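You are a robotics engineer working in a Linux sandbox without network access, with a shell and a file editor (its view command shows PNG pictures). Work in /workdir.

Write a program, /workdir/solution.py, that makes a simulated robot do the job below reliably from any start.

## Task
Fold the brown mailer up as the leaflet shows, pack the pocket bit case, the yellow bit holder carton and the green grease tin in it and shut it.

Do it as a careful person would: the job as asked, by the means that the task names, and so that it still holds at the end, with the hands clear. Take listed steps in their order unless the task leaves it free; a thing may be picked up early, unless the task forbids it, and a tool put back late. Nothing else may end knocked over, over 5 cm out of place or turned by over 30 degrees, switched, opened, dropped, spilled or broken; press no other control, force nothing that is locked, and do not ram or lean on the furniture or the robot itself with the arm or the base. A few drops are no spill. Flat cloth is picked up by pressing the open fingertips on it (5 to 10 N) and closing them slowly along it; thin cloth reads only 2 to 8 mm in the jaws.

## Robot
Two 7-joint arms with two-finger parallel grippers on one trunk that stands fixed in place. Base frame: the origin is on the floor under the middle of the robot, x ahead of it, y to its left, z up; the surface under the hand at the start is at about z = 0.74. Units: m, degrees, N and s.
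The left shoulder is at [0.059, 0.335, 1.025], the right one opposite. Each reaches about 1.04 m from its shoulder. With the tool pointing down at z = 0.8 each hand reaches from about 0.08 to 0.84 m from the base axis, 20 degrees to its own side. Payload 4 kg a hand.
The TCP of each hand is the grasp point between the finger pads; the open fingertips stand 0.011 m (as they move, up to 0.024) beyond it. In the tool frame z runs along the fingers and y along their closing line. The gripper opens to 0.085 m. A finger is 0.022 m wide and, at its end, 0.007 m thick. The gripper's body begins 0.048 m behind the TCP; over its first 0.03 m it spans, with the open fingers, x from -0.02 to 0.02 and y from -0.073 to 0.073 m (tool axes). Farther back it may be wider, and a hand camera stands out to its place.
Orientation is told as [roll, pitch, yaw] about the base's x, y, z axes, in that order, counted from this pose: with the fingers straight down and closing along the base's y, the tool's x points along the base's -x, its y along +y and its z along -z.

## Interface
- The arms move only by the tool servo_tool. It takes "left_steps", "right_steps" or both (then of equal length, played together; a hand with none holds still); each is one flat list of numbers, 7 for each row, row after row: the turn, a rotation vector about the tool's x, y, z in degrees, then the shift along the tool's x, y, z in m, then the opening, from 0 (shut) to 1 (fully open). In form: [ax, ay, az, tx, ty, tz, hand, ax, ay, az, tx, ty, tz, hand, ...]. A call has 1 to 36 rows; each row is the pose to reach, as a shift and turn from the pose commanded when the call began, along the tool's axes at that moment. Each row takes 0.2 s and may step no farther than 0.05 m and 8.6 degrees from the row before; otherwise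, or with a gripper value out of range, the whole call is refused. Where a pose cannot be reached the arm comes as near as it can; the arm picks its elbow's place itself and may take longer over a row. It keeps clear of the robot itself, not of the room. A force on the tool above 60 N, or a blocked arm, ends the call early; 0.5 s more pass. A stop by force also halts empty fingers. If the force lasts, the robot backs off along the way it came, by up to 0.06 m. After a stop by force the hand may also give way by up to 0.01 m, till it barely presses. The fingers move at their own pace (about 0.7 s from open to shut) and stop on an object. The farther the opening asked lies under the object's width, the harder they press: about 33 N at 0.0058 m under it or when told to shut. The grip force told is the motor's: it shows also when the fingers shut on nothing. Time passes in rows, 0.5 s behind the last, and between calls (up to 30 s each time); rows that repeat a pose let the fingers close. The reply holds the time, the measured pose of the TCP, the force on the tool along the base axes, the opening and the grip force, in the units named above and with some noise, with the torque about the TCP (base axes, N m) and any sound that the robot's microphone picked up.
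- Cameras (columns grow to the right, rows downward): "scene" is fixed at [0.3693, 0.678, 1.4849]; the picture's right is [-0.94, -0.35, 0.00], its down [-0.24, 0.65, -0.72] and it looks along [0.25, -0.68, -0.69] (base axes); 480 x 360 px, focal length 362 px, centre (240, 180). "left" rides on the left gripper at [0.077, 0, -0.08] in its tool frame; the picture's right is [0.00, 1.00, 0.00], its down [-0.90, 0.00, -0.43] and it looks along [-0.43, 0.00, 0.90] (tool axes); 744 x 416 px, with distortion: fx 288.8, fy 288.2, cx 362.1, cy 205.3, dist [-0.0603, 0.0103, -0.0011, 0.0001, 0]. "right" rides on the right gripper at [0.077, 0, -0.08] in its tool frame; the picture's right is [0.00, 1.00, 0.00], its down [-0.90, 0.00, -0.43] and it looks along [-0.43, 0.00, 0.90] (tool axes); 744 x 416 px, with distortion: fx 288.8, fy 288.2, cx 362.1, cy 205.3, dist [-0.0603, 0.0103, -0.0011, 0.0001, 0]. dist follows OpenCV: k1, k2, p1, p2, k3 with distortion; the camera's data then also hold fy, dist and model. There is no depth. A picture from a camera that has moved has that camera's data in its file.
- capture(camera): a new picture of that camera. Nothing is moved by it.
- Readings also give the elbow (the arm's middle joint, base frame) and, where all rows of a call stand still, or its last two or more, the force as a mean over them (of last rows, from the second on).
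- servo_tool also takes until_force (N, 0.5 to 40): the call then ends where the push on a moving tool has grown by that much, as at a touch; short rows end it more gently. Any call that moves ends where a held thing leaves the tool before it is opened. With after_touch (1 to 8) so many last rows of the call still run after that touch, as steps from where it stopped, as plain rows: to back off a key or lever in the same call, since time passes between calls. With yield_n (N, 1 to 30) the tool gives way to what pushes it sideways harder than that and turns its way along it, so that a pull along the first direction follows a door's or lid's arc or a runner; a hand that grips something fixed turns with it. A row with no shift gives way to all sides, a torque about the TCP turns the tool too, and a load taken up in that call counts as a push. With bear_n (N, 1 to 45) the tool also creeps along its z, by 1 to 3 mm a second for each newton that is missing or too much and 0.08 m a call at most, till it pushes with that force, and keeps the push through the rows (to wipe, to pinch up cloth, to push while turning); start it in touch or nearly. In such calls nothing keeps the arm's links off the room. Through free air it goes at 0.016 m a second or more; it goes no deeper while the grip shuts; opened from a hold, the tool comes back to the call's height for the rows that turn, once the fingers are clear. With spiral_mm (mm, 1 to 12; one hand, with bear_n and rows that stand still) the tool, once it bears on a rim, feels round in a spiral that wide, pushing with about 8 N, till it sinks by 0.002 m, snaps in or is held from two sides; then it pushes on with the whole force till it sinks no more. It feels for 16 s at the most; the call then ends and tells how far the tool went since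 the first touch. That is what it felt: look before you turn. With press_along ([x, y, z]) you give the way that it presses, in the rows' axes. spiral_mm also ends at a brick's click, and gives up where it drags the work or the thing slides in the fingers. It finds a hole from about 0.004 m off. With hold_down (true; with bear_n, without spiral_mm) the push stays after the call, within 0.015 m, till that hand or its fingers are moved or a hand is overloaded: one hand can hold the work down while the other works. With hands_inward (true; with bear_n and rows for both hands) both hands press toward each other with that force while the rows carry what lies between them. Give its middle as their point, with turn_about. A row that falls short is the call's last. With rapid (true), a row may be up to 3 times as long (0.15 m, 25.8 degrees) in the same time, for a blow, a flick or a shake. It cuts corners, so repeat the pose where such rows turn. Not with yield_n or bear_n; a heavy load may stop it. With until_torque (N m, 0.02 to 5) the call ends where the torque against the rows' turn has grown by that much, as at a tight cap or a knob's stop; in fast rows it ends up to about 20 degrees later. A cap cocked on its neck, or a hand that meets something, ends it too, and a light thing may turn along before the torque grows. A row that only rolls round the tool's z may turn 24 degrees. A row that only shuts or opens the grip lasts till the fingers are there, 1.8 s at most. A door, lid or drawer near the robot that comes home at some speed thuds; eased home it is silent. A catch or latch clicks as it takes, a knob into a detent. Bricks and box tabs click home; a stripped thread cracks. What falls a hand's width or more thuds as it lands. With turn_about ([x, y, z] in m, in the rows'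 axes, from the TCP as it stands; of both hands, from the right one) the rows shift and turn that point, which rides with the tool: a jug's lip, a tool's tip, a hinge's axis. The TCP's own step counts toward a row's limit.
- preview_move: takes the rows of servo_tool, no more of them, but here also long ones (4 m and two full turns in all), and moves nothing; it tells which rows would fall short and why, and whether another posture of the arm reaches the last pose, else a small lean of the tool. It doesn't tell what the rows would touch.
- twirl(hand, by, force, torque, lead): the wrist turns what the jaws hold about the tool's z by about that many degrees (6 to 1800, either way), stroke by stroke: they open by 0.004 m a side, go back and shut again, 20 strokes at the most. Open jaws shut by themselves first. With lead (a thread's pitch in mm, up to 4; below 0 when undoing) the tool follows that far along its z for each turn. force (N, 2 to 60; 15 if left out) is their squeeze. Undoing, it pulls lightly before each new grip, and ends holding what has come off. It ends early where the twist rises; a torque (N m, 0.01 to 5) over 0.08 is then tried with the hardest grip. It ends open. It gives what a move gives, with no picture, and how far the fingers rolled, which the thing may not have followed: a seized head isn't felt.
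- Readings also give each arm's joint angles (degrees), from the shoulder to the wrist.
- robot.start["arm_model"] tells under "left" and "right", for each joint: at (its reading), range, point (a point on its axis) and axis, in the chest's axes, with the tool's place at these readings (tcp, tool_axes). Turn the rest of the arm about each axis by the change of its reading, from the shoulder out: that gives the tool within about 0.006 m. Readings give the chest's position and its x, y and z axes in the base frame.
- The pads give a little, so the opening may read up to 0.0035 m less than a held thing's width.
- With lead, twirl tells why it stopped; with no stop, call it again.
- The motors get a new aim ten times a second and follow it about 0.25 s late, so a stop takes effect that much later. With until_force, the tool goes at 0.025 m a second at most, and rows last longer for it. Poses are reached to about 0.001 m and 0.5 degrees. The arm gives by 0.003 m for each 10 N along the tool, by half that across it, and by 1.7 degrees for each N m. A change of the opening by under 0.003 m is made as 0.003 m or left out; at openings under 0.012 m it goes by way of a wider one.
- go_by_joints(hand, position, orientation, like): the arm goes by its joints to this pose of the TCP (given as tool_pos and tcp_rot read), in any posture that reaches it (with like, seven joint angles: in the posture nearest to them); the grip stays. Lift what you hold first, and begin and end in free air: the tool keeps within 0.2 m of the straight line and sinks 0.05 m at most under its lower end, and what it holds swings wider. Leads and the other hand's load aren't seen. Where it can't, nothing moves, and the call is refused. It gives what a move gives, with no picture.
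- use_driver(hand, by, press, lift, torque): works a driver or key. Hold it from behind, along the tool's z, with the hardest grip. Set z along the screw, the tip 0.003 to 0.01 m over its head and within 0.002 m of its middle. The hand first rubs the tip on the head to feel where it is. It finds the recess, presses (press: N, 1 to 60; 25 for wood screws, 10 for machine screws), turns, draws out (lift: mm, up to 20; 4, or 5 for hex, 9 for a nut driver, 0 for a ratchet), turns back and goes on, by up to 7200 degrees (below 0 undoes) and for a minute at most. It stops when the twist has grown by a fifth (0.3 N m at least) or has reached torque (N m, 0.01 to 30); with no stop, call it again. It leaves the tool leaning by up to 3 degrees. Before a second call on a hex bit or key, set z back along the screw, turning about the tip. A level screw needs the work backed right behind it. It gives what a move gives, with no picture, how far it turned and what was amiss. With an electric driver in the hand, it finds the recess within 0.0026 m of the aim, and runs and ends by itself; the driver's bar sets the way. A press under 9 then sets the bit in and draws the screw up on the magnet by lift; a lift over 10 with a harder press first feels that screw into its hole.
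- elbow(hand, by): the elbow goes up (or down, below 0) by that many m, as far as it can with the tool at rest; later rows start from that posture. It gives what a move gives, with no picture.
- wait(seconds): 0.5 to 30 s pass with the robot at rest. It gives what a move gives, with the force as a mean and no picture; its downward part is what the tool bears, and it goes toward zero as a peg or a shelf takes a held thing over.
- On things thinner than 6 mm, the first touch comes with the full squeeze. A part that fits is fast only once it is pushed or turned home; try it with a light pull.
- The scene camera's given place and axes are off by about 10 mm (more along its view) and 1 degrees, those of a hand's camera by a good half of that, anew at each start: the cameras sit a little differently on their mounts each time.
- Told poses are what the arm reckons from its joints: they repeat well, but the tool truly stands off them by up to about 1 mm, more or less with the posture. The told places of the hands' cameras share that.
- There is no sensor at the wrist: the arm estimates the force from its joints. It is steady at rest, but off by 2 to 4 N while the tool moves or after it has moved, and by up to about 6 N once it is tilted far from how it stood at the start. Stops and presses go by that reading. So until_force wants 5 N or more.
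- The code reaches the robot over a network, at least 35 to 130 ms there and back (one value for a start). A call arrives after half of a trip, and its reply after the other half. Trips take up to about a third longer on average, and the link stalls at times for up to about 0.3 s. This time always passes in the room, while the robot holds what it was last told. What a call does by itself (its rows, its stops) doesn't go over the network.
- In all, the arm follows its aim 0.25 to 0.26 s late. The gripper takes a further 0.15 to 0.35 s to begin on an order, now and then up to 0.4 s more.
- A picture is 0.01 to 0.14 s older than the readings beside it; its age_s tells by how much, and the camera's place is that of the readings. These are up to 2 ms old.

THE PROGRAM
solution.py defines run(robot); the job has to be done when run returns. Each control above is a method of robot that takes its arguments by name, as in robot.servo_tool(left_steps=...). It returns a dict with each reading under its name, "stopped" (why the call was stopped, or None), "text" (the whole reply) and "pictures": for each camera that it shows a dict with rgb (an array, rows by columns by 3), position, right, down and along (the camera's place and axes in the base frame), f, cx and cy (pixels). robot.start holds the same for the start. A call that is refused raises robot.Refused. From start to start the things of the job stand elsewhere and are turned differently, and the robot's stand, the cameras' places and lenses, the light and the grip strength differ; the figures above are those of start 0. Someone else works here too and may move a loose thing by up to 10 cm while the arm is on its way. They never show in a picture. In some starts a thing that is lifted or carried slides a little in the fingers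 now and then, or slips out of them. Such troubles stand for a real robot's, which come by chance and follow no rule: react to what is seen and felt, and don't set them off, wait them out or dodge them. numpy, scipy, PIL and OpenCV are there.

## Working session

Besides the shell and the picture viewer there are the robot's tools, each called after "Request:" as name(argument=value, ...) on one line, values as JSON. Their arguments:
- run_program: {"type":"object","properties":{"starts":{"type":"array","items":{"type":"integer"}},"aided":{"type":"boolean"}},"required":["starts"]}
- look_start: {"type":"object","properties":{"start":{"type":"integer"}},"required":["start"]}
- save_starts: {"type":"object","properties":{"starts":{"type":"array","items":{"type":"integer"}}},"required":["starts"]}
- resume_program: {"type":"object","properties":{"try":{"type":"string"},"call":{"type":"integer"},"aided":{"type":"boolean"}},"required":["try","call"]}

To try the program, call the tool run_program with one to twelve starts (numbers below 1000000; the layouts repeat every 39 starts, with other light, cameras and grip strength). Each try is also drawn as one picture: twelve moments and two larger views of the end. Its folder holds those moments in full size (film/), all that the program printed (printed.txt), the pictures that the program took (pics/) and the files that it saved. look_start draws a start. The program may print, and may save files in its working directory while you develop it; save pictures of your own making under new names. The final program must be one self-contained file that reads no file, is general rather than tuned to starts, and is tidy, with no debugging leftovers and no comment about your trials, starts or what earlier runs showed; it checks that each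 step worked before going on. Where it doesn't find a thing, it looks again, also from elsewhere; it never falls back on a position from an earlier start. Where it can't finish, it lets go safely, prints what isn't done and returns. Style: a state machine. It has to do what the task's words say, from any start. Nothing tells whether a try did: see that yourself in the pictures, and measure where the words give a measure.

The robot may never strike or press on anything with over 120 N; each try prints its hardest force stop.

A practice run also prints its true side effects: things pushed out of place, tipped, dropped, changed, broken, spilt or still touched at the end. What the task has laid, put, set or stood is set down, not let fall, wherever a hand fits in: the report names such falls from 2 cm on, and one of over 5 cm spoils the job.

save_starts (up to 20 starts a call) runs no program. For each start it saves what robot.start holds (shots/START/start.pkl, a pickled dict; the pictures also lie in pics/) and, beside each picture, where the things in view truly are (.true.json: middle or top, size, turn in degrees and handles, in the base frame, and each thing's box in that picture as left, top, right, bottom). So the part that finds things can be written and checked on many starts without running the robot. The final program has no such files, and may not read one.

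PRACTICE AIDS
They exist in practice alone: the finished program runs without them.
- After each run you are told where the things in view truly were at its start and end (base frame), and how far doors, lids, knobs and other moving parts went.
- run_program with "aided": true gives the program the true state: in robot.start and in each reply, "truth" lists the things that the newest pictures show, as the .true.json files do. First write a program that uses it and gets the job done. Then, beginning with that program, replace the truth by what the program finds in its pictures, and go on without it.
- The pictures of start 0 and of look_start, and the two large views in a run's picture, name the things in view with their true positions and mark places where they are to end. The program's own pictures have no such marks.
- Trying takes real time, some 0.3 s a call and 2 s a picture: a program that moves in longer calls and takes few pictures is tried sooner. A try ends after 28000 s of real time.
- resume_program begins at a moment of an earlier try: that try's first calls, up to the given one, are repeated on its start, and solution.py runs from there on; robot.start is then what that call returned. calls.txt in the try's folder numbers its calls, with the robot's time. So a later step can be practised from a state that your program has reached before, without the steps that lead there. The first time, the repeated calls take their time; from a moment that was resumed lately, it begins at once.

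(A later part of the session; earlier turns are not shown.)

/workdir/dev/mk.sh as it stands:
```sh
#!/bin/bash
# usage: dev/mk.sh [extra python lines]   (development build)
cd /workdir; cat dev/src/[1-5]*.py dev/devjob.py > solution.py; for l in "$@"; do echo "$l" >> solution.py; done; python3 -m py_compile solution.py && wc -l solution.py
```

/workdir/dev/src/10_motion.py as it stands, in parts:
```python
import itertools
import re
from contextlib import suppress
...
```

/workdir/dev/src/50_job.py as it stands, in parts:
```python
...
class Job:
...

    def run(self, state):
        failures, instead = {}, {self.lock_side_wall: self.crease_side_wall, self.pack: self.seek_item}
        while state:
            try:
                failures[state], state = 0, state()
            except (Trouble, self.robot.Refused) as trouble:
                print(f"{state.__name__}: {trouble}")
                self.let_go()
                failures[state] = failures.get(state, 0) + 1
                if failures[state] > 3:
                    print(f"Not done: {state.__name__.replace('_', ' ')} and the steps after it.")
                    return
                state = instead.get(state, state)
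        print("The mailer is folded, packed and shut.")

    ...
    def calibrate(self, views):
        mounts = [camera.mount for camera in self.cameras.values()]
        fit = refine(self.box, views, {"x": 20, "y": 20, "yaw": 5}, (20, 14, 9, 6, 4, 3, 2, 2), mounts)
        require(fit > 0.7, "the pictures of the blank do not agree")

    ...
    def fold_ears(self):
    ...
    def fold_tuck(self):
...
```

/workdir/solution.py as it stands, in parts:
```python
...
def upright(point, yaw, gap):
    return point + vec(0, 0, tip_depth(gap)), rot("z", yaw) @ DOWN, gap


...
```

```bash
cd /workdir && sed -n 301,620p dev/src/50_job.py; echo ------; cat dev/src/60_run.py; echo -----; cat dev/devjob.py
```

```text
        self.edge = self.table.front_edge()
        for item in self.items:
            sightings = [item.values.copy() for view in views[LEFT] + views[RIGHT] if spot(item, view) > FOUND]
            if sightings:
                item.values = min(sightings, key=lambda one: sum(np.linalg.norm((one - other)[:2]) for other in sightings))
            else:
                self.find(item, [])
        return self.make_room

    def calibrate(self, views):
        mounts = [camera.mount for camera in self.cameras.values()]
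        fit = refine(self.box, views, {"x": 20, "y": 20, "yaw": 5}, (20, 14, 9, 6, 4, 3, 2, 2), mounts)
        require(fit > 0.7, "the pictures of the blank do not agree")

    def make_room(self):
        """Moves items that lie in the way of the folding, or too far off for an upright hand."""
        box, table = self.box, self.table
        work = Frame(self.workplace(), 0, -90)
        swept = [vec(*[work.point(x, y, 0) for x in (-295, 295) for y in (-50, 15)])]
        turn = wrap(-90 - box["yaw"])
        stations = [(*box.frame.point(0, 40, 0)[:2], box["yaw"] + part * turn) for part in ((0, 0.6) if abs(turn) > 70 else (0,))]
        stations += [(self.edge + 78, 0, box["yaw"] + turn), (work.x + 40, 0, box["yaw"] + turn)]
        for first, last in zip(stations, stations[1:]):
            for x, y, yaw in np.linspace(first, last, 20):
                swept += box.placed(np.r_[Frame(x, y, yaw).point(0, -40, 0)[:2], 0, yaw, box.values[4:]])[0]
        self.needed = table.covered(swept)
        for item in self.items:
            if table.distance(self.needed)[table.covered(item.parts()) > 0].min(initial=np.inf) <= 8 or self.grasp(item)[2]:
                self.pick(item)
                self.set_aside()
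        return self.lift_back_wall

    def lift_back_wall(self):
        """Tips the blank over the table's edge to get a finger under the lid, and bends the back wall up."""
        arms = self.arms
        self.drag(self.edge + 38, 7, 6)
        box, self.unsure = self.box.frame, {"back": 46}
        arms.play({LEFT: [box.pose(LEFT, (160, 220, 100), 0, out=72, turn=90)], RIGHT: [box.pose(RIGHT, (0, -102, z), OPEN) for z in (40, 6)]})
        arms.go(RIGHT, box.pose(RIGHT, (0, -102, 3 - 0.42 * (91 + self.edge - box.x)), OPEN), step=5)
        arms.go(LEFT, under_lid(box, 19, 130), under_lid(box, 19))
        arms.go(RIGHT, box.pose(RIGHT, (0, -102, 0), OPEN), step=5)
        floor = [box.pose(RIGHT, (-10, -15, z), OPEN, back=-15, spot=(11, 0)) for z in (50, 20, 4)]
        arms.go(RIGHT, box.pose(RIGHT, (0, -102, 50), OPEN), *floor[:2])
        arms.go(RIGHT, floor[2], step=5)
        arms.press(RIGHT, 30)
        arms.arc(LEFT, lambda angle: under_lid(box, angle), 20, 102)
        arms.arc(LEFT, lambda angle: under_lid(box, angle), 102, 32)
        arms.go(LEFT, under_lid(box, 32, 140))
        self.slide(self.edge + 88)
        self.inspect(RIGHT)
        require(self.box["back"] > 30, "the back wall has not come up")
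        return self.crease_back_wall

    def crease_back_wall(self):
        """Folds the back wall far over, so that it springs back to nearly upright."""
        arms, box = self.arms, self.box.frame
        start, self.unsure = self.box["back"] - 16, {"back": 76}
        flap = [box.pose(RIGHT, (180, 5, z), 80, out=35, turn=90, spot=(-11, 0)) for z in (70, 7)]
        arms.play({RIGHT: flap, LEFT: [under_lid(box, start, 140), under_lid(box, start)]})
        arms.press(RIGHT, 40)
        arms.arc(LEFT, lambda angle: under_lid(box, angle), start, 146)
        arms.wait(9)
        arms.arc(LEFT, lambda angle: under_lid(box, angle), 146, 62)
        arms.go(LEFT, under_lid(box, 62, 170), under_lid(box, 62, 220), lookout(box, LEFT))
        arms.withdraw(RIGHT, (0, 0, 80))
        self.inspect(RIGHT)
        require(self.box["back"] > 64, "the back wall does not stay up")
        return self.fold_front_wall

    def fold_front_wall(self):
        """Folds the front wall, which overhangs the table's edge, far over."""
        arms = self.arms
        if not 68 < self.box["x"] - self.edge < 91 or abs(self.box["yaw"] + 90) > 5:
            self.drag(self.edge + 82, 12, 8)
        box = self.box.frame
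        start, self.unsure = max(self.box["front"] - 15, 0), {"front": 93, ("front ear", RIGHT): -35, ("front ear", LEFT): -35}
        floor = [box.pose(RIGHT, (x, y, z), OPEN, back=-10, spot=(11, 0)) for x, y, z in ((160, -10, 110), (45, 16, 90), (45, 16, 7))]
        arms.play({RIGHT: floor, LEFT: [lookout(box, LEFT), box.pose(LEFT, (140, -120, 100), 0, back=-10)]})
        arms.press(RIGHT, 40)
        position, axes, _ = under_front(box, start)
        arms.go(LEFT, *[(position + box.axes @ shift, axes, 0) for shift in ((0, -20, 70), (0, -20, 0), (0, -10, 0))])
        arms.arc(LEFT, lambda angle: under_front(box, angle), start, 167)
        arms.wait(9)
        arms.arc(LEFT, lambda angle: under_front(box, angle), 167, 75)
        arms.go(LEFT, arms.shifted(LEFT, vec(0, 0, 70)), lookout(box, LEFT))
        self.slide(self.workplace())
        self.box["back"] -= 3
        self.inspect(RIGHT)
        require(self.box["front"] > 85, "the front wall does not stay up")
        return self.fold_ears

    def fold_ears(self):
        arms = self.arms
        for side, (ear, end) in itertools.product(NAME, (("back ear", 1), ("front ear", -1))):
            if self.box[ear, side] <= 45:
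                self.hold(-side, "front")
                box = self.inspect(side)
                start, self.unsure = min(self.box[ear, side] - 12, -22), {(ear, side): 80}
                way = [(190, 20, 90), (180, 80, 40)] if end > 0 else [(190, -20, 90), (180, -115, 40), (112, -115, 19)]
                arms.go(side, *[box.pose(side, point, 0, out=45) for point in way])
                arms.arc(side, lambda angle: behind_ear(box, side, end, angle), start, 150, by=10)
                arms.wait(4 if end > 0 else 2)
                arms.arc(side, lambda angle: behind_ear(box, side, end, angle), 150, 55, by=12)
                arms.go(side, arms.shifted(side, box.axes @ (side * 50, 0, 50)))
                self.inspect(side)
                require(self.box[ear, side] > 45, f"the {NAME[side]} {ear} does not stay in")
        return self.lift_flaps

    def lift_flaps(self):
        """Rubs the end of each side flap off the table with a finger pad, so that a fingertip fits under it."""
        arms = self.arms
        for side in (RIGHT, LEFT):
            if self.box["inner", side] < 14:
                self.hold(-side, "front")
                box, self.unsure = self.inspect(side), {("inner", side): 24}

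                def pad(x, z, out=12):
                    return box.pose(side, (x, -24, z), OPEN, out=out, spot=(0, OPEN / 2))

                arms.go(side, pad(227, 50), pad(227, 8))
                arms.go(side, pad(226, -0.5), pad(214, -0.5), pad(212, 10), pad(207, 20, 16), pad(199, 30, 24), step=3.5)
                arms.go(side, pad(187, 42, 32), pad(180, 48, 36), step=6)
                arms.go(side, pad(215, 45, 30), pad(235, 80, 30))
                self.inspect(side)
                require(self.box["inner", side] >= 14, f"the {NAME[side]} side flap has not come off the table")
        return self.crease_side_wall

    def crease_side_wall(self):
        """Stands a side flap up against the ears and bends it in right above the outer wall, to crease the wall's narrow top."""
        arms, side = self.arms, LEFT if self.locked else RIGHT
        self.hold(-side, "side" if self.locked else "lid")
        box, self.unsure = self.inspect(side), {("outer", side): 48, ("top", side): 50, ("inner", side): 28}

        def follow(step, *points):
            arms.go(side, *[beside_wall(box, side, *point) for point in points], step=step)

        if self.box["outer", side] < 25:
            follow(45, (290, 90, 30), (240, 30), (235, 8), (207, 8))
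            follow(12, (200, 20, 58), (186, 40, 64), (168, 63, 64), (142, 86, 60), (110, 100, 55), (72, 99, 50), (120, 100, 55), (160, 82, 60))
        follow(20, (185, 65, 60), (160, 40, 60))
        follow(10, (135, 50, 60), (120, 62, 60), (104, 69, 55), (98, 71, 50))
        follow(3, (92, 71, 42), (86, 67, 28), (81, 60, 8), (77, 51, -8), (77, 42, -20), (77, 42, -20))
        follow(12, (77, 52, -8), (82, 66, 10), (105, 76, 35), (135, 70, 45), (175, 70))
        self.inspect(side)
        require(self.box["outer", side] > 30 and self.box["top", side] + self.box["inner", side] > 50, f"the {NAME[side]} side flap does not stay bent")
        return self.lock_side_wall

    def lock_side_wall(self):
        """Rolls the inner wall over the ears, pinches it to the outer wall and pushes its tab down into the slot."""
        arms, side = self.arms, LEFT if self.locked else RIGHT
        self.hold(-side, "side" if self.locked else "lid")
        box, clicks = self.inspect(side), arms.clicks
        self.unsure = {(part, side): LOCKED[part] for part in ("outer", "top", "inner")}

        def follow(step, *points):
            arms.go(side, *[beside_wall(box, side, *point) for point in points], step=step)

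        def astride(z, gap):
            return box.pose(side, (94.9, -14, z), gap)

        follow(45, (200, 70, 55, 52), (175, 26, 62, 52))
        follow(6, (146, 22, 62, 52), (130, 32, 60, 46), (114, 41, 56, 44), (96, 44, 48, 48), (95, 42, 38, 62))
        follow(5, (95, 40, 23, 53), (95, 30, 10, 43), (96, 17, 0, 30))
        follow(2, (98, 16, 0, 23), (99.5, 19, 0, 17), (100.5, 24, 0, 12))
        arms.go(side, *[astride(25, 0)] * 6)
        for height in range(27, 39, 2):
            if arms.gap(side) > 10.5:
                arms.go(side, astride(height, 0), step=0.7)
        require(arms.gap(side) < 12, f"the {NAME[side]} inner wall does not come home")
        arms.bear(side, [arms.aim[side]] * 8, 40)
        arms.grip(side, 24)
        arms.withdraw(side, (0, 0, 70))
        arms.go(side, astride(75, 24), *[astride(75, 0)] * 4, astride(64, 0))
        arms.press(side, 22)
        if arms.clicks == clicks:
            arms.press(side, 42)
        arms.withdraw(side, (0, 0, 40))
        arms.go(side, box.pose(side, (130, -45, 120), 0, out=15))
        if arms.clicks > clicks:
            fixed = {**{(part, side): angle for part, angle in LOCKED.items()}, "front": 89.3, "back": 89.3}
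            for hinge, angle in fixed.items():
                self.box[hinge], self.slack[hinge] = angle, 0.3
            self.unsure = {("outer", side): LOCKED["outer"]}
        self.inspect(side)
        require(self.box["outer", side] > 84, f"the {NAME[side]} side wall has not locked")
        self.locked.append(side)
        return self.pack if len(self.locked) == 2 else self.crease_side_wall

    def pack(self):
        """Lays the next item in: the case and the tin side by side on the floor, the carton on both."""
        if len(self.packed) == len(self.items):
            return self.fold_tuck
        arms, item = self.arms, self.items[len(self.packed)]
        for side in NAME:
            self.release(side)
        self.pick(item)
        if self.load.lean:
            self.set_aside()
            return self.pack
        side = self.load.side
        box = self.inspect(-side)

        def over(x, y, z):
            return box.pose(side, (side * x, y, z + item.height - GRIP_DEPTH), item.width - item.squeeze, back=-4, turn=90)

        x, y, _ = box.local(item.frame.origin)
        self.carry(over(side * max(245, side * x), y, 30), over(side * 245, -20, 30), over(side * 200, -20, 76))
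        x, level = item.berth
        self.carry(over(x, -17, 76))
        aside, slid, z = 6 * np.sign(x), box.local(item.frame.origin)[0] - x, max(level + 1.7, 17)
        x -= slid * (abs(slid) > 4)
        arms.go(side, over(x + aside, BERTH_Y, 66), over(x + aside, BERTH_Y, 42), step=8, carrying=True)
        arms.go(side, over(x + aside, BERTH_Y, z), over(x, BERTH_Y, z), step=4, carrying=True)
        self.unload(item.width + 4, (0, 0, 50), box.axes @ (0, -25, 75))
        item.values[:] = *box.point(item.berth[0], BERTH_Y, 0)[:2], level, box.yaw, 0, 0
        require(self.measure(item, side, {"x": 5, "y": 5, "z": 1, "yaw": 5}), f"the {item.name} does not lie in the box")
        self.packed.append(item)
        arms.go(side, box.pose(side, (190, -50, 130), 40, out=10, turn=80))
        self.inspect(side)
        return self.pack

    def seek_item(self):
        """Looks where an item has come down; slides it to its berth if that is in the box, and away if close beside the box."""
        if len(self.packed) == len(self.items):
            return self.fold_tuck
        item = self.items[len(self.packed)]
        side, berth = LEFT if item["y"] > 0 else RIGHT, vec(item.berth[0], BERTH_Y)
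        for tolerance in (5, 5, 6, 8, 12, 18):
            box = self.inspect(side)
            self.arms.go(side, box.pose(side, (130, -30, 190), OPEN, turn=20), box.pose(side, (60, 10, 170), OPEN, turn=5))
            item.lay(item.berth[1])
            points = self.look(side).patches(item)
            self.arms.go(side, box.pose(side, (60, -40, 190), 40, turn=30))
            place = next((place for place in (box.local(point)[:2] for point in points) if (np.abs(place) < (190, 130)).all()), None)
            if place is None:
                self.arms.go(side, lookout(box, side), parked(side))
                item.lay()
                return self.pack
            item.values[:2] = box.point(*place, 0)[:2]
            if (np.abs(place - berth) < (tolerance, 2 * tolerance)).all():
                self.packed.append(item)
                self.inspect(side)
                return self.pack
            goal = berth if abs(place[0]) < 95 else vec(side * 225, -20)
            self.nudge(side, place, goal)
            item.values[:2] = box.point(*goal, 0)[:2]
        raise Trouble(f"the {item.name} does not slide into place")

    def fold_tuck(self):
        arms, side = self.arms, RIGHT
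        self.hold(-side, "side")
        box = self.inspect(side)
        start, self.unsure = self.box["tuck"], {"tuck": 63}
        arms.go(side, box.pose(side, (220, 0, 200), 50, out=35, turn=160), box.pose(side, (200, 30, 210), 50, out=45, turn=270),
                on_tuck(box, side, start, 50, 110), on_tuck(box, side, start, 50))
        arms.go(side, *[on_tuck(box, side, start, 0)] * 4)
        arms.arc(side, lambda angle: on_tuck(box, side, angle, 0), start, 112)
        arms.wait(4)
        arms.arc(side, lambda angle: on_tuck(box, side, angle, 0), 112, 62, by=8)
        arms.grip(side, 30)
        arms.go(side, on_tuck(box, side, 62, 30, 110), box.pose(side, (220, 20, 200), 0, out=45, turn=200))
        self.inspect(side)
        require(self.box["tuck"] > 45, "the tuck flap does not stay bent")
        return self.fold_wings

    def fold_wings(self):
        """Pinches each wing flat onto the lid, so that it springs back to square."""
        arms = self.arms
        for side in (RIGHT, LEFT):
            if self.box["wing", side] < 87:
                self.hold(-side, "side")
                box, self.unsure = self.inspect(side), {("wing", side): 94}
                arms.go(side, box.pose(side, (220, 60, 170), 0, out=55, turn=90), at_wing(box, side, 200, 30, 0), at_wing(box, side, 170, 30, 0))
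                arms.arc(side, lambda angle: behind_wing(box, side, angle), -25, 145, by=8)
                arms.go(side, at_wing(box, side, 54, -12, 20), *[at_wing(box, side, 54, -1.4, 0)] * 5)
                arms.go(side, at_wing(box, side, 54, -12, 20), *[behind_wing(box, side, angle) for angle in (145, 145, 130, 115, 100, 85, 70)],
                        at_wing(box, side, 190, -35, 45))
                self.inspect(side)
                require(self.box["wing", side] >= 87, f"the {NAME[side]} wing does not stay bent")
        return self.shut_lid

    def shut_lid(self):
        """Brings the lid down with wings and tuck flap inside, while the left hand presses on its wall."""
        arms = self.arms
        for side in NAME:
            self.release(side)
        box = self.inspect(LEFT)
        arms.go(LEFT, *[box.pose(LEFT, (66.3 + 0.6 * z, 0, z), 70, out=22, turn=turn) for z, turn in ((230, 90), (230, 180), (230, 270), (63, 270))])
        arms.press(LEFT, 25)
        box, angle, self.unsure = self.inspect(RIGHT), self.box["lid"], {"lid": 90}
        arms.go(RIGHT, box.pose(RIGHT, (190, 10, 230), 50, out=30, turn=90))
        if angle < 25:
            above = [box.pose(RIGHT, (40, 23, z), 50, turn=90, spot=(0, 25)) for z in (215, 185, 150)]
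            arms.go(RIGHT, *above[:2])
            arms.go(RIGHT, above[2], astride_tuck(box, RIGHT, 2), step=6)
            arms.arc(RIGHT, lambda angle: astride_tuck(box, RIGHT, angle), 2, 68, by=2.3)
            angle = 69
        else:
            angle = min(angle, 80) - 15
            arms.go(RIGHT, box.pose(RIGHT, (40, -10, 200), 55, turn=90))
        arms.go(RIGHT, over_lid(box, RIGHT, angle, -15))
        arms.arc(RIGHT, lambda angle: over_lid(box, RIGHT, angle), angle + 1, 88, by=2)
        arms.press(RIGHT, 15)
        arms.withdraw(RIGHT, (0, 0, 70))
        arms.go(RIGHT, lookout(box, RIGHT))
        arms.withdraw(LEFT, (0, 0, 70))
        arms.go(LEFT, box.pose(LEFT, (200, 0, 200), 40, out=25, turn=160), lookout(box, LEFT))
        arms.wait(3)
        self.box["tuck"] = self.box["wing", LEFT] = self.box["wing", RIGHT] = 90
        self.inspect(RIGHT)
        require(self.box["lid"] > 86, "the lid does not stay shut")
        return None


------


def run(robot):
    job = Job(robot)
    job.run(job.survey)
-----
import pickle, time, traceback, sys
SHORT = {'front wall': 'front', 'back wall': 'back', 'lid': 'lid', 'tuck flap': 'tuck'}
for _s, _n in NAME.items():
    SHORT.update({f'{_n} {a}': (b, _s) for a, b in (('front ear', 'front ear'), ('back ear', 'back ear'), ('outer wall', 'outer'), ('wall top', 'top'), ('inner wall', 'inner'), ('lid wing', 'wing'))})
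def short(k): return k[0].upper() if isinstance(k, str) else NAME[k[1]][0] + ''.join(w[0] for w in k[0].split())
EDGES = [(589, 17, 450), (518, -30, 400), (545, 2, 400), (600, 86, 450), (613, 48, 400), (537, 25, 400), (540, 36, 400), (528, -25, 400), (487, 11, 400), (596, 27, 450), (559, 102, 450), (566, -179, 400), (591, 38, 450), (550, 40, 450), (552, -58, 450), (477, -59, 350), (507, -52, 400), (561, -5, 450), (565, -1, 400), (612, 33, 450), (522, 84, 400), (560, -155, 400), (541, -7, 400), (567, -32, 400), (568, 92, 450), (436, 14, 300), (500, 30, 400), (382, -81, 300), (601, 41, 450), (500, -129, 400), (564, -47, 400), (616, 98, 450), (519, 31, 400), (539, 1, 400), (572, -107, 400), (584, 40, 400), (531, 46, 400), (566, -29, 450), (582, 8, 450)]
def things(reply):
    t = reply.get('truth', [])
    if isinstance(t, dict): t = t.get('things', t)
    return {x['name']: x for x in t}
class Tap:
    """Wraps the robot: counts calls, keeps truth, logs."""
    def __init__(s, robot):
        s.r, s.start, s.Refused, s.known, s.fresh, s.calls, s.n = robot, robot.start, robot.Refused, things(robot.start), {}, [], 0
    total = 0
    def __getattr__(s, name):
        def call(**k):
            rep = getattr(s.r, name)(**k); s.total += 1; s.fresh = things(rep); s.known.update(s.fresh)
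            if name == 'capture': s.pic = rep['pictures'][k['camera']]
            else:
                s.n += 1; fr = sys._getframe(1); where = []
                while fr:
                    if isinstance(fr.f_locals.get('self'), Job): where.append(f'{fr.f_code.co_name}:{fr.f_lineno}')
                    fr = fr.f_back
                s.calls.append(dict(n=s.n, where=where[::-1], hands=[h for h in ('left', 'right') if h + '_steps' in k], known=dict(s.known), fresh=list(s.fresh), reply={a: b for a, b in rep.items() if a not in ('pictures', 'truth')}))
            return rep
        return call
class DevJob(Job):
    TRUTH = False
    def __init__(self, robot):
        super().__init__(Tap(robot)); self.looks = []; self.out = open('log.txt', 'w')
    def say(self, *a): print(*a, file=self.out, flush=True)
    def look(self, side):
        snap = self.snapshot(); v = super().look(side); t = self.robot
        self.looks.append(dict(side=side, n=t.n, pic={k: x for k, x in t.pic.items() if k != 'rgb'}, png=cv2.imencode('.png', np.ascontiguousarray(t.pic['rgb'][:, :, ::-1]))[1], known=dict(t.known), fresh=list(t.fresh), by=sys._getframe(1).f_code.co_name,
                               state=self.state.__name__, box=self.box.values.copy(), items=[i.values.copy() for i in self.items], slack=dict(self.slack), mount=self.cameras[side].mount.copy(), green=self.cameras[side].green, snap=snap))
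        return v
    def true_box(self):
        k, b = self.robot.known, mailer(); m = k['brown mailer']; b.values[:] = self.box.values
        b['x'], b['y'], b['yaw'] = 1000 * m['centre'][0], 1000 * m['centre'][1], (m['yaw'] + 270) % 360 - 270
        for n, key in SHORT.items():
            if 'brown mailer ' + n in k: b[key] = k['brown mailer ' + n]['now']
        return b
    def see(self, side):
        ok = True; expected = dict(self.unsure)
        try: super().see(side)
        except Trouble:
            ok = False
            if not self.TRUTH: raise
            self.unsure = {}
        finally:
            self.looks[-1].update(expected=dict(expected), seen=self.box.values.copy())
            if self.robot.known:
                t = self.true_box(); e = self.box.values - t.values
                self.say(f"#{len(self.looks) - 1} n{self.robot.n} {self.state.__name__} {NAME[side][0]} {'' if ok else 'LOST'} at {t['x']:.0f} {t['y']:.0f} {t['yaw']:.0f} err {e[0]:.1f} {e[1]:.1f} {e[3]:.1f} |", *[f'{short(k)}{t[k]:.0f}{d:+.0f}' for k, d in zip(t.keys[6:], e[6:]) if k in dict(expected) or abs(d) > 4])
        if self.TRUTH: self.box.values[:] = t.values
        return self.box.frame
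    def item_error(self, item, tag):
        m = self.robot.known.get(item.name)
        if not m: return
        c = item.values[:3] + (0, 0, TABLE + item.height / 2) - 1000 * vec(*m['centre'])
        self.say(f"#{len(self.looks) - 1} n{self.robot.n} {tag} {item.paint} at {(1000 * vec(*m['centre']) - (0, 0, TABLE)).round()} tilt {m['tilt']} err {c.round(1)} {0 if item.round else (item['yaw'] - m['yaw'] + 90) % 180 - 90:.1f} pitch {item['pitch']:.1f} {'' if item.name in self.robot.fresh else 'stale'}")
    def find(self, body, views):
        super().find(body, views)
        if body is not self.box: self.item_error(body, 'find')
    def measure(self, item, side, spreads):
        r = super().measure(item, side, spreads); self.item_error(item, f'measure {r}')
        return r or self.TRUTH
    def nudge(self, side, start, goal):
        def where():
            i = self.items[len(self.packed)]; m = self.robot.known[i.name]; b = self.true_box().frame
            return f"{b.local(1000 * vec(*m['centre'])).round()} yaw {(m['yaw'] - b.yaw + 90) % 180 - 90:.0f} tilt {m['tilt']}"
        a = where() if self.robot.known else ''; super().nudge(side, start, goal)
        self.say(f'#{len(self.looks) - 1} n{self.robot.n} nudge', start.round(), '->', goal, 'true', a, '->', where() if self.robot.known else '')
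    def grasp(self, item):
        if self.state.__name__ == 'make_room' and sys._getframe(1).f_code.co_name == 'make_room': self.item_error(item, 'survey')
        return super().grasp(item)
    def calibrate(self, views):
        super().calibrate(views); self.say('mounts', *[c.mount.round(1) for c in self.cameras.values()])
        if self.robot.known: self.say('calib err', (self.box.values - self.true_box().values)[[0, 1, 3]].round(1))
    def snapshot(self):
        return dict(n=self.robot.n, total=self.robot.total, state=self.state.__name__, box=self.box.values.tolist(), items=[i.values.tolist() for i in self.items], edge=float(self.edge or 0), holds=dict(self.holds), locked=list(self.locked), packed=len(self.packed), unsure=dict(self.unsure), slack=dict(self.slack),
                    cams={s: (c.mount.tolist(), tuple(map(float, c.green or ()))) for s, c in (self.cameras or {}).items()}, aim={s: (a[0].tolist(), a[1].tolist(), float(a[2])) for s, a in self.arms.aim.items()})
    def restore(self, d):
        self.box.values[:] = d['box']; self.edge, self.holds, self.locked, self.slack = d['edge'], d['holds'], d['locked'], d['slack']; self.packed = self.items[:d['packed']]; self.unsure = d.get('unsure', {})
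        for i, v in zip(self.items, d['items']): i.values[:] = v
        self.cameras, self.table = {s: Camera() for s in NAME}, Table(); c = self.table.cells
        self.table.bare[(c[..., 0] > d['edge'] + 10) & (c[..., 0] < 850) & (abs(c[..., 1]) < 480)] = 1; self.needed = np.uint8((abs(c[..., 1]) < 200) & (c[..., 0] < 800))
        for s, (m, g) in d['cams'].items(): self.cameras[s].mount[:] = m; self.cameras[s].green = g
        self.arms.aim = {s: (vec(*a[0]), vec(*a[1]), a[2]) for s, a in d['aim'].items()}; self.robot.n = d['n']; self.robot.total = d['total']
        return getattr(self, d['state'])
RESUME, STOP, STRICT = None, None, False
class Halt(Exception): pass
def run(robot):
    import functools, inspect
    job = DevJob(robot); snaps = []; t0 = time.process_time()
    names = list(vars(Job)); names = names[names.index('survey'):]
    def wrap(f):
        @functools.wraps(f)
        def g():
            job.state = f
            snaps.append(job.snapshot()); job.say('==', f.__name__, 'n', job.robot.n, 't', job.arms.reply['t'], 'edge', job.edge)
            if f.__name__ == STOP: raise Halt
            try: return f()
            except (Trouble, robot.Refused) as e:
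                w = [f'{x.name}:{x.lineno}' for x in traceback.extract_tb(e.__traceback__)[1:] if x.filename == g.__code__.co_filename]
                job.say('!! TROUBLE n', job.robot.n, str(e)[:300], w); print('n', job.robot.n, end=' ')
                if STRICT: print(str(e)[:200]); raise Halt
                raise
        return g
    for n in names:
        if inspect.isfunction(getattr(Job, n)) and len(inspect.signature(getattr(job, n)).parameters) == 0 and n != 'run': setattr(job, n, wrap(getattr(job, n)))
    if RESUME: job.first = job.restore(RESUME)
    try: job.run(job.first if RESUME else job.survey)
    except Halt: print('HALT')
    except Exception as e: print('CRASH', job.state.__name__, 'n', job.robot.n, repr(e)[:300], [f'{f.name}:{f.lineno}' for f in traceback.extract_tb(e.__traceback__)[1:]])
    finally:
        pickle.dump(dict(looks=job.looks, calls=job.robot.calls, snaps=snaps), open('log.pkl', 'wb')); print('cpu', round(time.process_time() - t0))
```

```bash
cd /workdir && cp -r dev/src dev/src_060 && python3 - <<'E'
import re
def edit(p, a, b):
    s = open(p).read(); assert s.count(a) == 1, (p, a, s.count(a)); open(p, 'w').write(s.replace(a, b))
edit('dev/src/10_motion.py', 'import itertools\n', '''"""Folds the mailer up, packs the bit case, the grease tin and the carton in it, and shuts it.

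Job is the state machine. It sees by fitting models of the things to the hand cameras' pictures.
Lengths are in mm, angles in degrees and forces in N.
"""
import itertools
''')
edit('dev/src/50_job.py', '    def fold_ears(self):\n', '    def fold_ears(self):\n        """Pushes the four ears far in, while the other hand holds the front wall upright."""\n')
edit('dev/src/50_job.py', '    def fold_tuck(self):\n', '    def fold_tuck(self):\n        """Pinches the tuck flap and bends it forward over the box."""\n')
edit('dev/src/50_job.py', '    def run(self, state):\n', '    def run(self, state):\n        """Runs the states. After a failure the hands let go and the step is tried anew, three times at the most."""\n')
edit('dev/src/50_job.py', '    def calibrate(self, views):\n', '    def calibrate(self, views):\n        """Fits the blank and both camera mounts to all these pictures at once."""\n')
E
cat > dev/final.sh <<'E'
#!/bin/bash
# builds the final solution.py from dev/src
cd /workdir; python3 - <<'P'
import glob
open('solution.py', 'w').write('\n\n\n'.join(open(p).read().strip('\n') for p in sorted(glob.glob('dev/src/[1-6]*.py'))) + '\n')
P
python3 -m py_compile solution.py && wc -l solution.py
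E
chmod +x dev/final.sh && dev/final.sh && (python3 -m pyflakes solution.py || true) && python3 - <<'E'
import ast, re, collections
src = open('/workdir/solution.py').read()
t = ast.parse(src)
names = collections.Counter(re.findall(r'[A-Za-z_][A-Za-z_0-9]*', src))
for n in ast.walk(t):
    if isinstance(n, (ast.FunctionDef, ast.ClassDef)) and names[n.name] < 2: print('unused def', n.name)
for n in t.body:
    if isinstance(n, ast.Assign):
        for x in ast.walk(n.targets[0]):
            if isinstance(x, ast.Name) and names[x.id] < 2: print('unused const', x.id)
# unused locals / params
for f in ast.walk(t):
    if isinstance(f, ast.FunctionDef):
        st = {x.id for x in ast.walk(f) if isinstance(x, ast.Name) and isinstance(x.ctx, ast.Store)} | {a.arg for a in f.args.args}
        ld = {x.id for x in ast.walk(f) if isinstance(x, ast.Name) and isinstance(x.ctx, ast.Load)}
        if st - ld - {'_', 'self'}: print(f.name, st - ld - {'_', 'self'})
print('longest', max(map(len, src.split('\n'))))
print([l for l in src.split('\n') if '#' in l])
print(re.findall(r'open\(|pickle|truth|print\(.*', src))
E
```

```text
1231 solution.py
unused def __getitem__
unused def __setitem__
refine {'unknown'}
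longest 152
['    # Looking', '    # Holding', '    # Carrying', '    # Recovering', '    # States']
['print(f"{state.__name__}: {trouble}")', 'print(f"Not done: {state.__name__.replace(\'_\', \' \')} and the steps after it.")', 'print("The mailer is folded, packed and shut.")']
python3.13: No module named pyflakes
```

Request:
run_program(starts=[215,217,218,219,221,223,224,225,227,228,229,230], aided=false)

```text
start 215: the program ran to its end; ended at 685 s after 380 calls; force stops 0; side effects: none; picture: runs/061_start215/film.png
truly, at the start (base frame, m): brown mailer middle [0.522, 0.084, 0.741], turned -121.0 degrees; pocket bit case middle [0.548, 0.38, 0.748], turned 115.0 degrees; brown mailer inside top [0.525, 0.082, 0.743], turned -121.0 degrees; yellow bit holder carton middle [0.504, -0.263, 0.748], turned 60.0 degrees; green grease tin middle [0.737, -0.205, 0.748], turned -95.0 degrees; brown mailer right inner wall middle [0.424, -0.08, 0.741], turned to -0.0 degrees (shut 90.0, open 0.0); brown mailer left front ear middle [0.514, 0.225, 0.741], turned to -0.0 degrees (shut 90.0, open 0.0); brown mailer right back ear middle [0.529, -0.057, 0.741], turned to 0.0 degrees (shut 90.0, open 0.0); brown mailer right lid wing middle [0.603, -0.091, 0.741], turned to 0.0 degrees (shut 90.0, open 0.0); brown mailer right wall top middle [0.44, -0.053, 0.741], turned to -0.0 degrees (shut 90.0, open 0.0); orange stubby screwdriver middle [0.529, -0.455, 0.753], turned 7.0 degrees; brown mailer left outer wall middle [0.587, 0.193, 0.741], turned to -0.0 degrees (shut 90.0, open 0.0); brown mailer left wall top middle [0.604, 0.221, 0.741], turned to -0.0 degrees (shut 90.0, open 0.0); brown mailer right outer wall middle [0.456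, -0.025, 0.741], turned to -0.0 degrees (shut 90.0, open 0.0); brown mailer front wall middle [0.453, 0.125, 0.741], turned to 0.0 degrees (shut 90.0, open 0.0); brown mailer left inner wall middle [0.62, 0.248, 0.741], turned to -0.0 degrees (shut 90.0, open 0.0)
truly, at the end (base frame, m): brown mailer middle [0.507, 0.007, 0.741], turned -92.0 degrees; pocket bit case middle [0.502, 0.031, 0.751], turned 89.0 degrees; brown mailer inside top [0.511, 0.007, 0.743], turned -92.0 degrees; yellow bit holder carton middle [0.5, 0.008, 0.768], turned 89.0 degrees; green grease tin middle [0.501, -0.042, 0.751], turned -102.0 degrees; brown mailer right wall top middle [0.504, -0.088, 0.799], turned to 92.6 degrees (shut 90.0, open 0.0); brown mailer left wall top middle [0.511, 0.103, 0.799], turned to 93.3 degrees (shut 90.0, open 0.0); brown mailer right outer wall middle [0.504, -0.091, 0.771], turned to 89.5 degrees (shut 90.0, open 0.0); brown mailer left outer wall middle [0.511, 0.106, 0.771], turned to 89.5 degrees (shut 90.0, open 0.0); brown mailer right lid wing middle [0.505, -0.078, 0.776], turned to 93.4 degrees (shut 90.0, open 0.0); brown mailer right inner wall middle [0.504, -0.084, 0.771], turned to 86.7 degrees (shut 90.0, open 0.0); brown mailer left lid wing middle [0.512, 0.093, 0.776], turned to 93.6 degrees (shut 90.0, open 0.0); brown mailer left inner wall middle [0.511, 0.099, 0.771], turned to 85.9 degrees (shut 90.0, open 0.0); brown mailer right back ear middle [0.532, -0.089, 0.769], turned to 89.5 degrees (shut 90.0, open 0.0); brown mailer lid middle [0.508, 0.007, 0.797], turned to 91.4 degrees (shut 90.0, open 0.0); brown mailer front wall middle [0.456, 0.009, 0.77], turned to 89.2 degrees (shut 90.0, open 0.0)
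truly, parts that move: brown mailer right inner wall turns from 90 (shut) to 0 (open) degrees: -0 at the start, -0 to 110 on the way, 86.7 at the end; brown mailer left front ear turns from 90 (shut) to 0 (open) degrees: -0 at the start, -68.3 to 148 on the way, 89.4 at the end; brown mailer right back ear turns from 90 (shut) to 0 (open) degrees: 0 at the start, -2.9 to 138.6 on the way, 89.5 at the end; brown mailer right lid wing turns from 90 (shut) to 0 (open) degrees: 0 at the start, 0 to 172 on the way, 93.4 at the end; brown mailer right wall top turns from 90 (shut) to 0 (open) degrees: -0 at the start, -0.6 to 98.6 on the way, 92.6 at the end; brown mailer left outer wall turns from 90 (shut) to 0 (open) degrees: -0 at the start, -0 to 90.4 on the way, 89.5 at the end; brown mailer left wall top turns from 90 (shut) to 0 (open) degrees: -0 at the start, -0 to 97 on the way, 93.3 at the end; brown mailer right outer wall turns from 90 (shut) to 0 (open) degrees: -0 at the start, -0 to 90.4 on the way, 89.5 at the end
The mailer is folded, packed and shut.

start 217: the program ran to its end; ended at 716 s after 384 calls; force stops 0; side effects: none; picture: runs/061_start217/film.png
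truly, at the start (base frame, m): brown mailer middle [0.541, -0.007, 0.741], turned -106.0 degrees; pocket bit case middle [0.654, 0.299, 0.748], turned 17.0 degrees; brown mailer inside top [0.545, -0.008, 0.743], turned -106.0 degrees; yellow bit holder carton middle [0.497, -0.328, 0.748], turned -71.0 degrees; green grease tin middle [0.611, -0.317, 0.748], turned -60.0 degrees; brown mailer right inner wall middle [0.489, -0.191, 0.741], turned to -0.0 degrees (shut 90.0, open 0.0); brown mailer right wall top middle [0.497, -0.161, 0.741], turned to -0.0 degrees (shut 90.0, open 0.0); brown mailer right outer wall middle [0.506, -0.13, 0.741], turned to -0.0 degrees (shut 90.0, open 0.0); brown mailer right back ear middle [0.585, -0.142, 0.741], turned to 0.0 degrees (shut 90.0, open 0.0); brown mailer right front ear middle [0.433, -0.099, 0.741], turned to -0.0 degrees (shut 90.0, open 0.0); brown mailer left front ear middle [0.497, 0.127, 0.741], turned to -0.0 degrees (shut 90.0, open 0.0); brown mailer right lid wing middle [0.665, -0.155, 0.741], turned to 0.0 degrees (shut 90.0, open 0.0); brown mailer front wall middle [0.464, 0.015, 0.741], turned to 0.0 degrees (shut 90.0, open 0.0); brown mailer left outer wall middle [0.576, 0.115, 0.741], turned to -0.0 degrees (shut 90.0, open 0.0); brown mailer left wall top middle [0.585, 0.146, 0.741], turned to -0.0 degrees (shut 90.0, open 0.0); brown mailer left inner wall middle [0.593, 0.177, 0.741], turned to -0.0 degrees (shut 90.0, open 0.0)
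truly, at the end (base frame, m): brown mailer middle [0.507, 0.011, 0.741], turned -92.0 degrees; pocket bit case middle [0.501, 0.034, 0.751], turned 89.0 degrees; brown mailer inside top [0.511, 0.011, 0.743], turned -92.0 degrees; yellow bit holder carton middle [0.503, 0.008, 0.768], turned -91.0 degrees; green grease tin middle [0.5, -0.039, 0.751], turned -65.0 degrees; brown mailer right wall top middle [0.505, -0.084, 0.799], turned to 92.5 degrees (shut 90.0, open 0.0); brown mailer left wall top middle [0.51, 0.106, 0.799], turned to 93.7 degrees (shut 90.0, open 0.0); brown mailer right outer wall middle [0.505, -0.088, 0.771], turned to 89.5 degrees (shut 90.0, open 0.0); brown mailer left outer wall middle [0.51, 0.109, 0.771], turned to 89.5 degrees (shut 90.0, open 0.0); brown mailer right inner wall middle [0.505, -0.081, 0.771], turned to 86.8 degrees (shut 90.0, open 0.0); brown mailer right lid wing middle [0.506, -0.075, 0.776], turned to 94.1 degrees (shut 90.0, open 0.0); brown mailer left lid wing middle [0.511, 0.096, 0.776], turned to 93.4 degrees (shut 90.0, open 0.0); brown mailer left inner wall middle [0.51, 0.102, 0.771], turned to 85.6 degrees (shut 90.0, open 0.0); brown mailer right back ear middle [0.533, -0.085, 0.769], turned to 89.5 degrees (shut 90.0, open 0.0); brown mailer lid middle [0.508, 0.011, 0.797], turned to 91.3 degrees (shut 90.0, open 0.0); brown mailer front wall middle [0.455, 0.012, 0.77], turned to 89.1 degrees (shut 90.0, open 0.0)
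truly, parts that move: brown mailer right inner wall turns from 90 (shut) to 0 (open) degrees: -0 at the start, -0 to 109.2 on the way, 86.8 at the end; brown mailer right wall top turns from 90 (shut) to 0 (open) degrees: -0 at the start, -0.7 to 98.6 on the way, 92.5 at the end; brown mailer right outer wall turns from 90 (shut) to 0 (open) degrees: -0 at the start, -0 to 90.4 on the way, 89.5 at the end; brown mailer right back ear turns from 90 (shut) to 0 (open) degrees: 0 at the start, -2.5 to 141.5 on the way, 89.5 at the end; brown mailer right front ear turns from 90 (shut) to 0 (open) degrees: -0 at the start, -70.5 to 146.5 on the way, 89.4 at the end; brown mailer left front ear turns from 90 (shut) to 0 (open) degrees: -0 at the start, -70.5 to 146.9 on the way, 89.4 at the end; brown mailer right lid wing turns from 90 (shut) to 0 (open) degrees: 0 at the start, 0 to 172 on the way, 94.1 at the end; brown mailer front wall turns from 90 (shut) to 0 (open) degrees: 0 at the start, -1.5 to 158.6 on the way, 89.1 at the end
The mailer is folded, packed and shut.

start 218: the program ran to its end; ended at 411 s after 215 calls; force stops 0; side effects: none; picture: runs/061_start218/film.png
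truly, at the start (base frame, m): brown mailer middle [0.567, -0.032, 0.741], turned -121.0 degrees; pocket bit case middle [0.618, 0.332, 0.748], turned -62.0 degrees; brown mailer inside top [0.571, -0.034, 0.743], turned -121.0 degrees; yellow bit holder carton middle [0.63, -0.344, 0.748], turned 155.0 degrees; green grease tin middle [0.755, -0.303, 0.748], turned 172.0 degrees; brown mailer right inner wall middle [0.47, -0.197, 0.741], turned to -0.0 degrees (shut 90.0, open 0.0); brown mailer right wall top middle [0.486, -0.17, 0.741], turned to -0.0 degrees (shut 90.0, open 0.0); brown mailer right outer wall middle [0.502, -0.142, 0.741], turned to -0.0 degrees (shut 90.0, open 0.0); brown mailer right back ear middle [0.576, -0.174, 0.741], turned to 0.0 degrees (shut 90.0, open 0.0); brown mailer left front ear middle [0.559, 0.109, 0.741], turned to -0.0 degrees (shut 90.0, open 0.0); brown mailer front wall middle [0.498, 0.009, 0.741], turned to 0.0 degrees (shut 90.0, open 0.0); brown mailer right front ear middle [0.439, -0.093, 0.741], turned to -0.0 degrees (shut 90.0, open 0.0); brown mailer right lid wing middle [0.65, -0.207, 0.741], turned to 0.0 degrees (shut 90.0, open 0.0); orange stubby screwdriver middle [0.529, -0.505, 0.753], turned 7.0 degrees; brown mailer left outer wall middle [0.632, 0.077, 0.741], turned to -0.0 degrees (shut 90.0, open 0.0); brown mailer left wall top middle [0.649, 0.105, 0.741], turned to -0.0 degrees (shut 90.0, open 0.0)
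truly, at the end (base frame, m): brown mailer middle [0.507, 0.007, 0.741], turned -93.0 degrees; pocket bit case middle [0.618, 0.332, 0.748], turned -62.0 degrees; brown mailer inside top [0.511, 0.006, 0.743], turned -93.0 degrees; yellow bit holder carton middle [0.63, -0.344, 0.748], turned 155.0 degrees; green grease tin middle [0.755, -0.303, 0.748], turned 172.0 degrees; orange stubby screwdriver middle [0.529, -0.505, 0.753], turned 7.0 degrees; brown mailer right inner wall middle [0.498, -0.184, 0.75], turned to 13.7 degrees (shut 90.0, open 0.0); brown mailer left inner wall middle [0.517, 0.198, 0.742], turned to 0.1 degrees (shut 90.0, open 0.0); blue screwdriver middle [0.67, -0.515, 0.753], turned 88.0 degrees; brown mailer left wall top middle [0.515, 0.166, 0.742], turned to -0.1 degrees (shut 90.0, open 0.0); green stubby screwdriver middle [0.526, -0.625, 0.753], turned -5.0 degrees; brown mailer right lid wing middle [0.588, -0.106, 0.844], turned to 0.0 degrees (shut 90.0, open 0.0); brown mailer right wall top middle [0.5, -0.153, 0.743], turned to 0.4 degrees (shut 90.0, open 0.0); brown mailer left lid wing middle [0.598, 0.11, 0.844], turned to -0.0 degrees (shut 90.0, open 0.0); brown mailer left front ear middle [0.482, 0.105, 0.77], turned to 83.8 degrees (shut 90.0, open 0.0); brown mailer left outer wall middle [0.514, 0.134, 0.742], turned to 0.3 degrees (shut 90.0, open 0.0)
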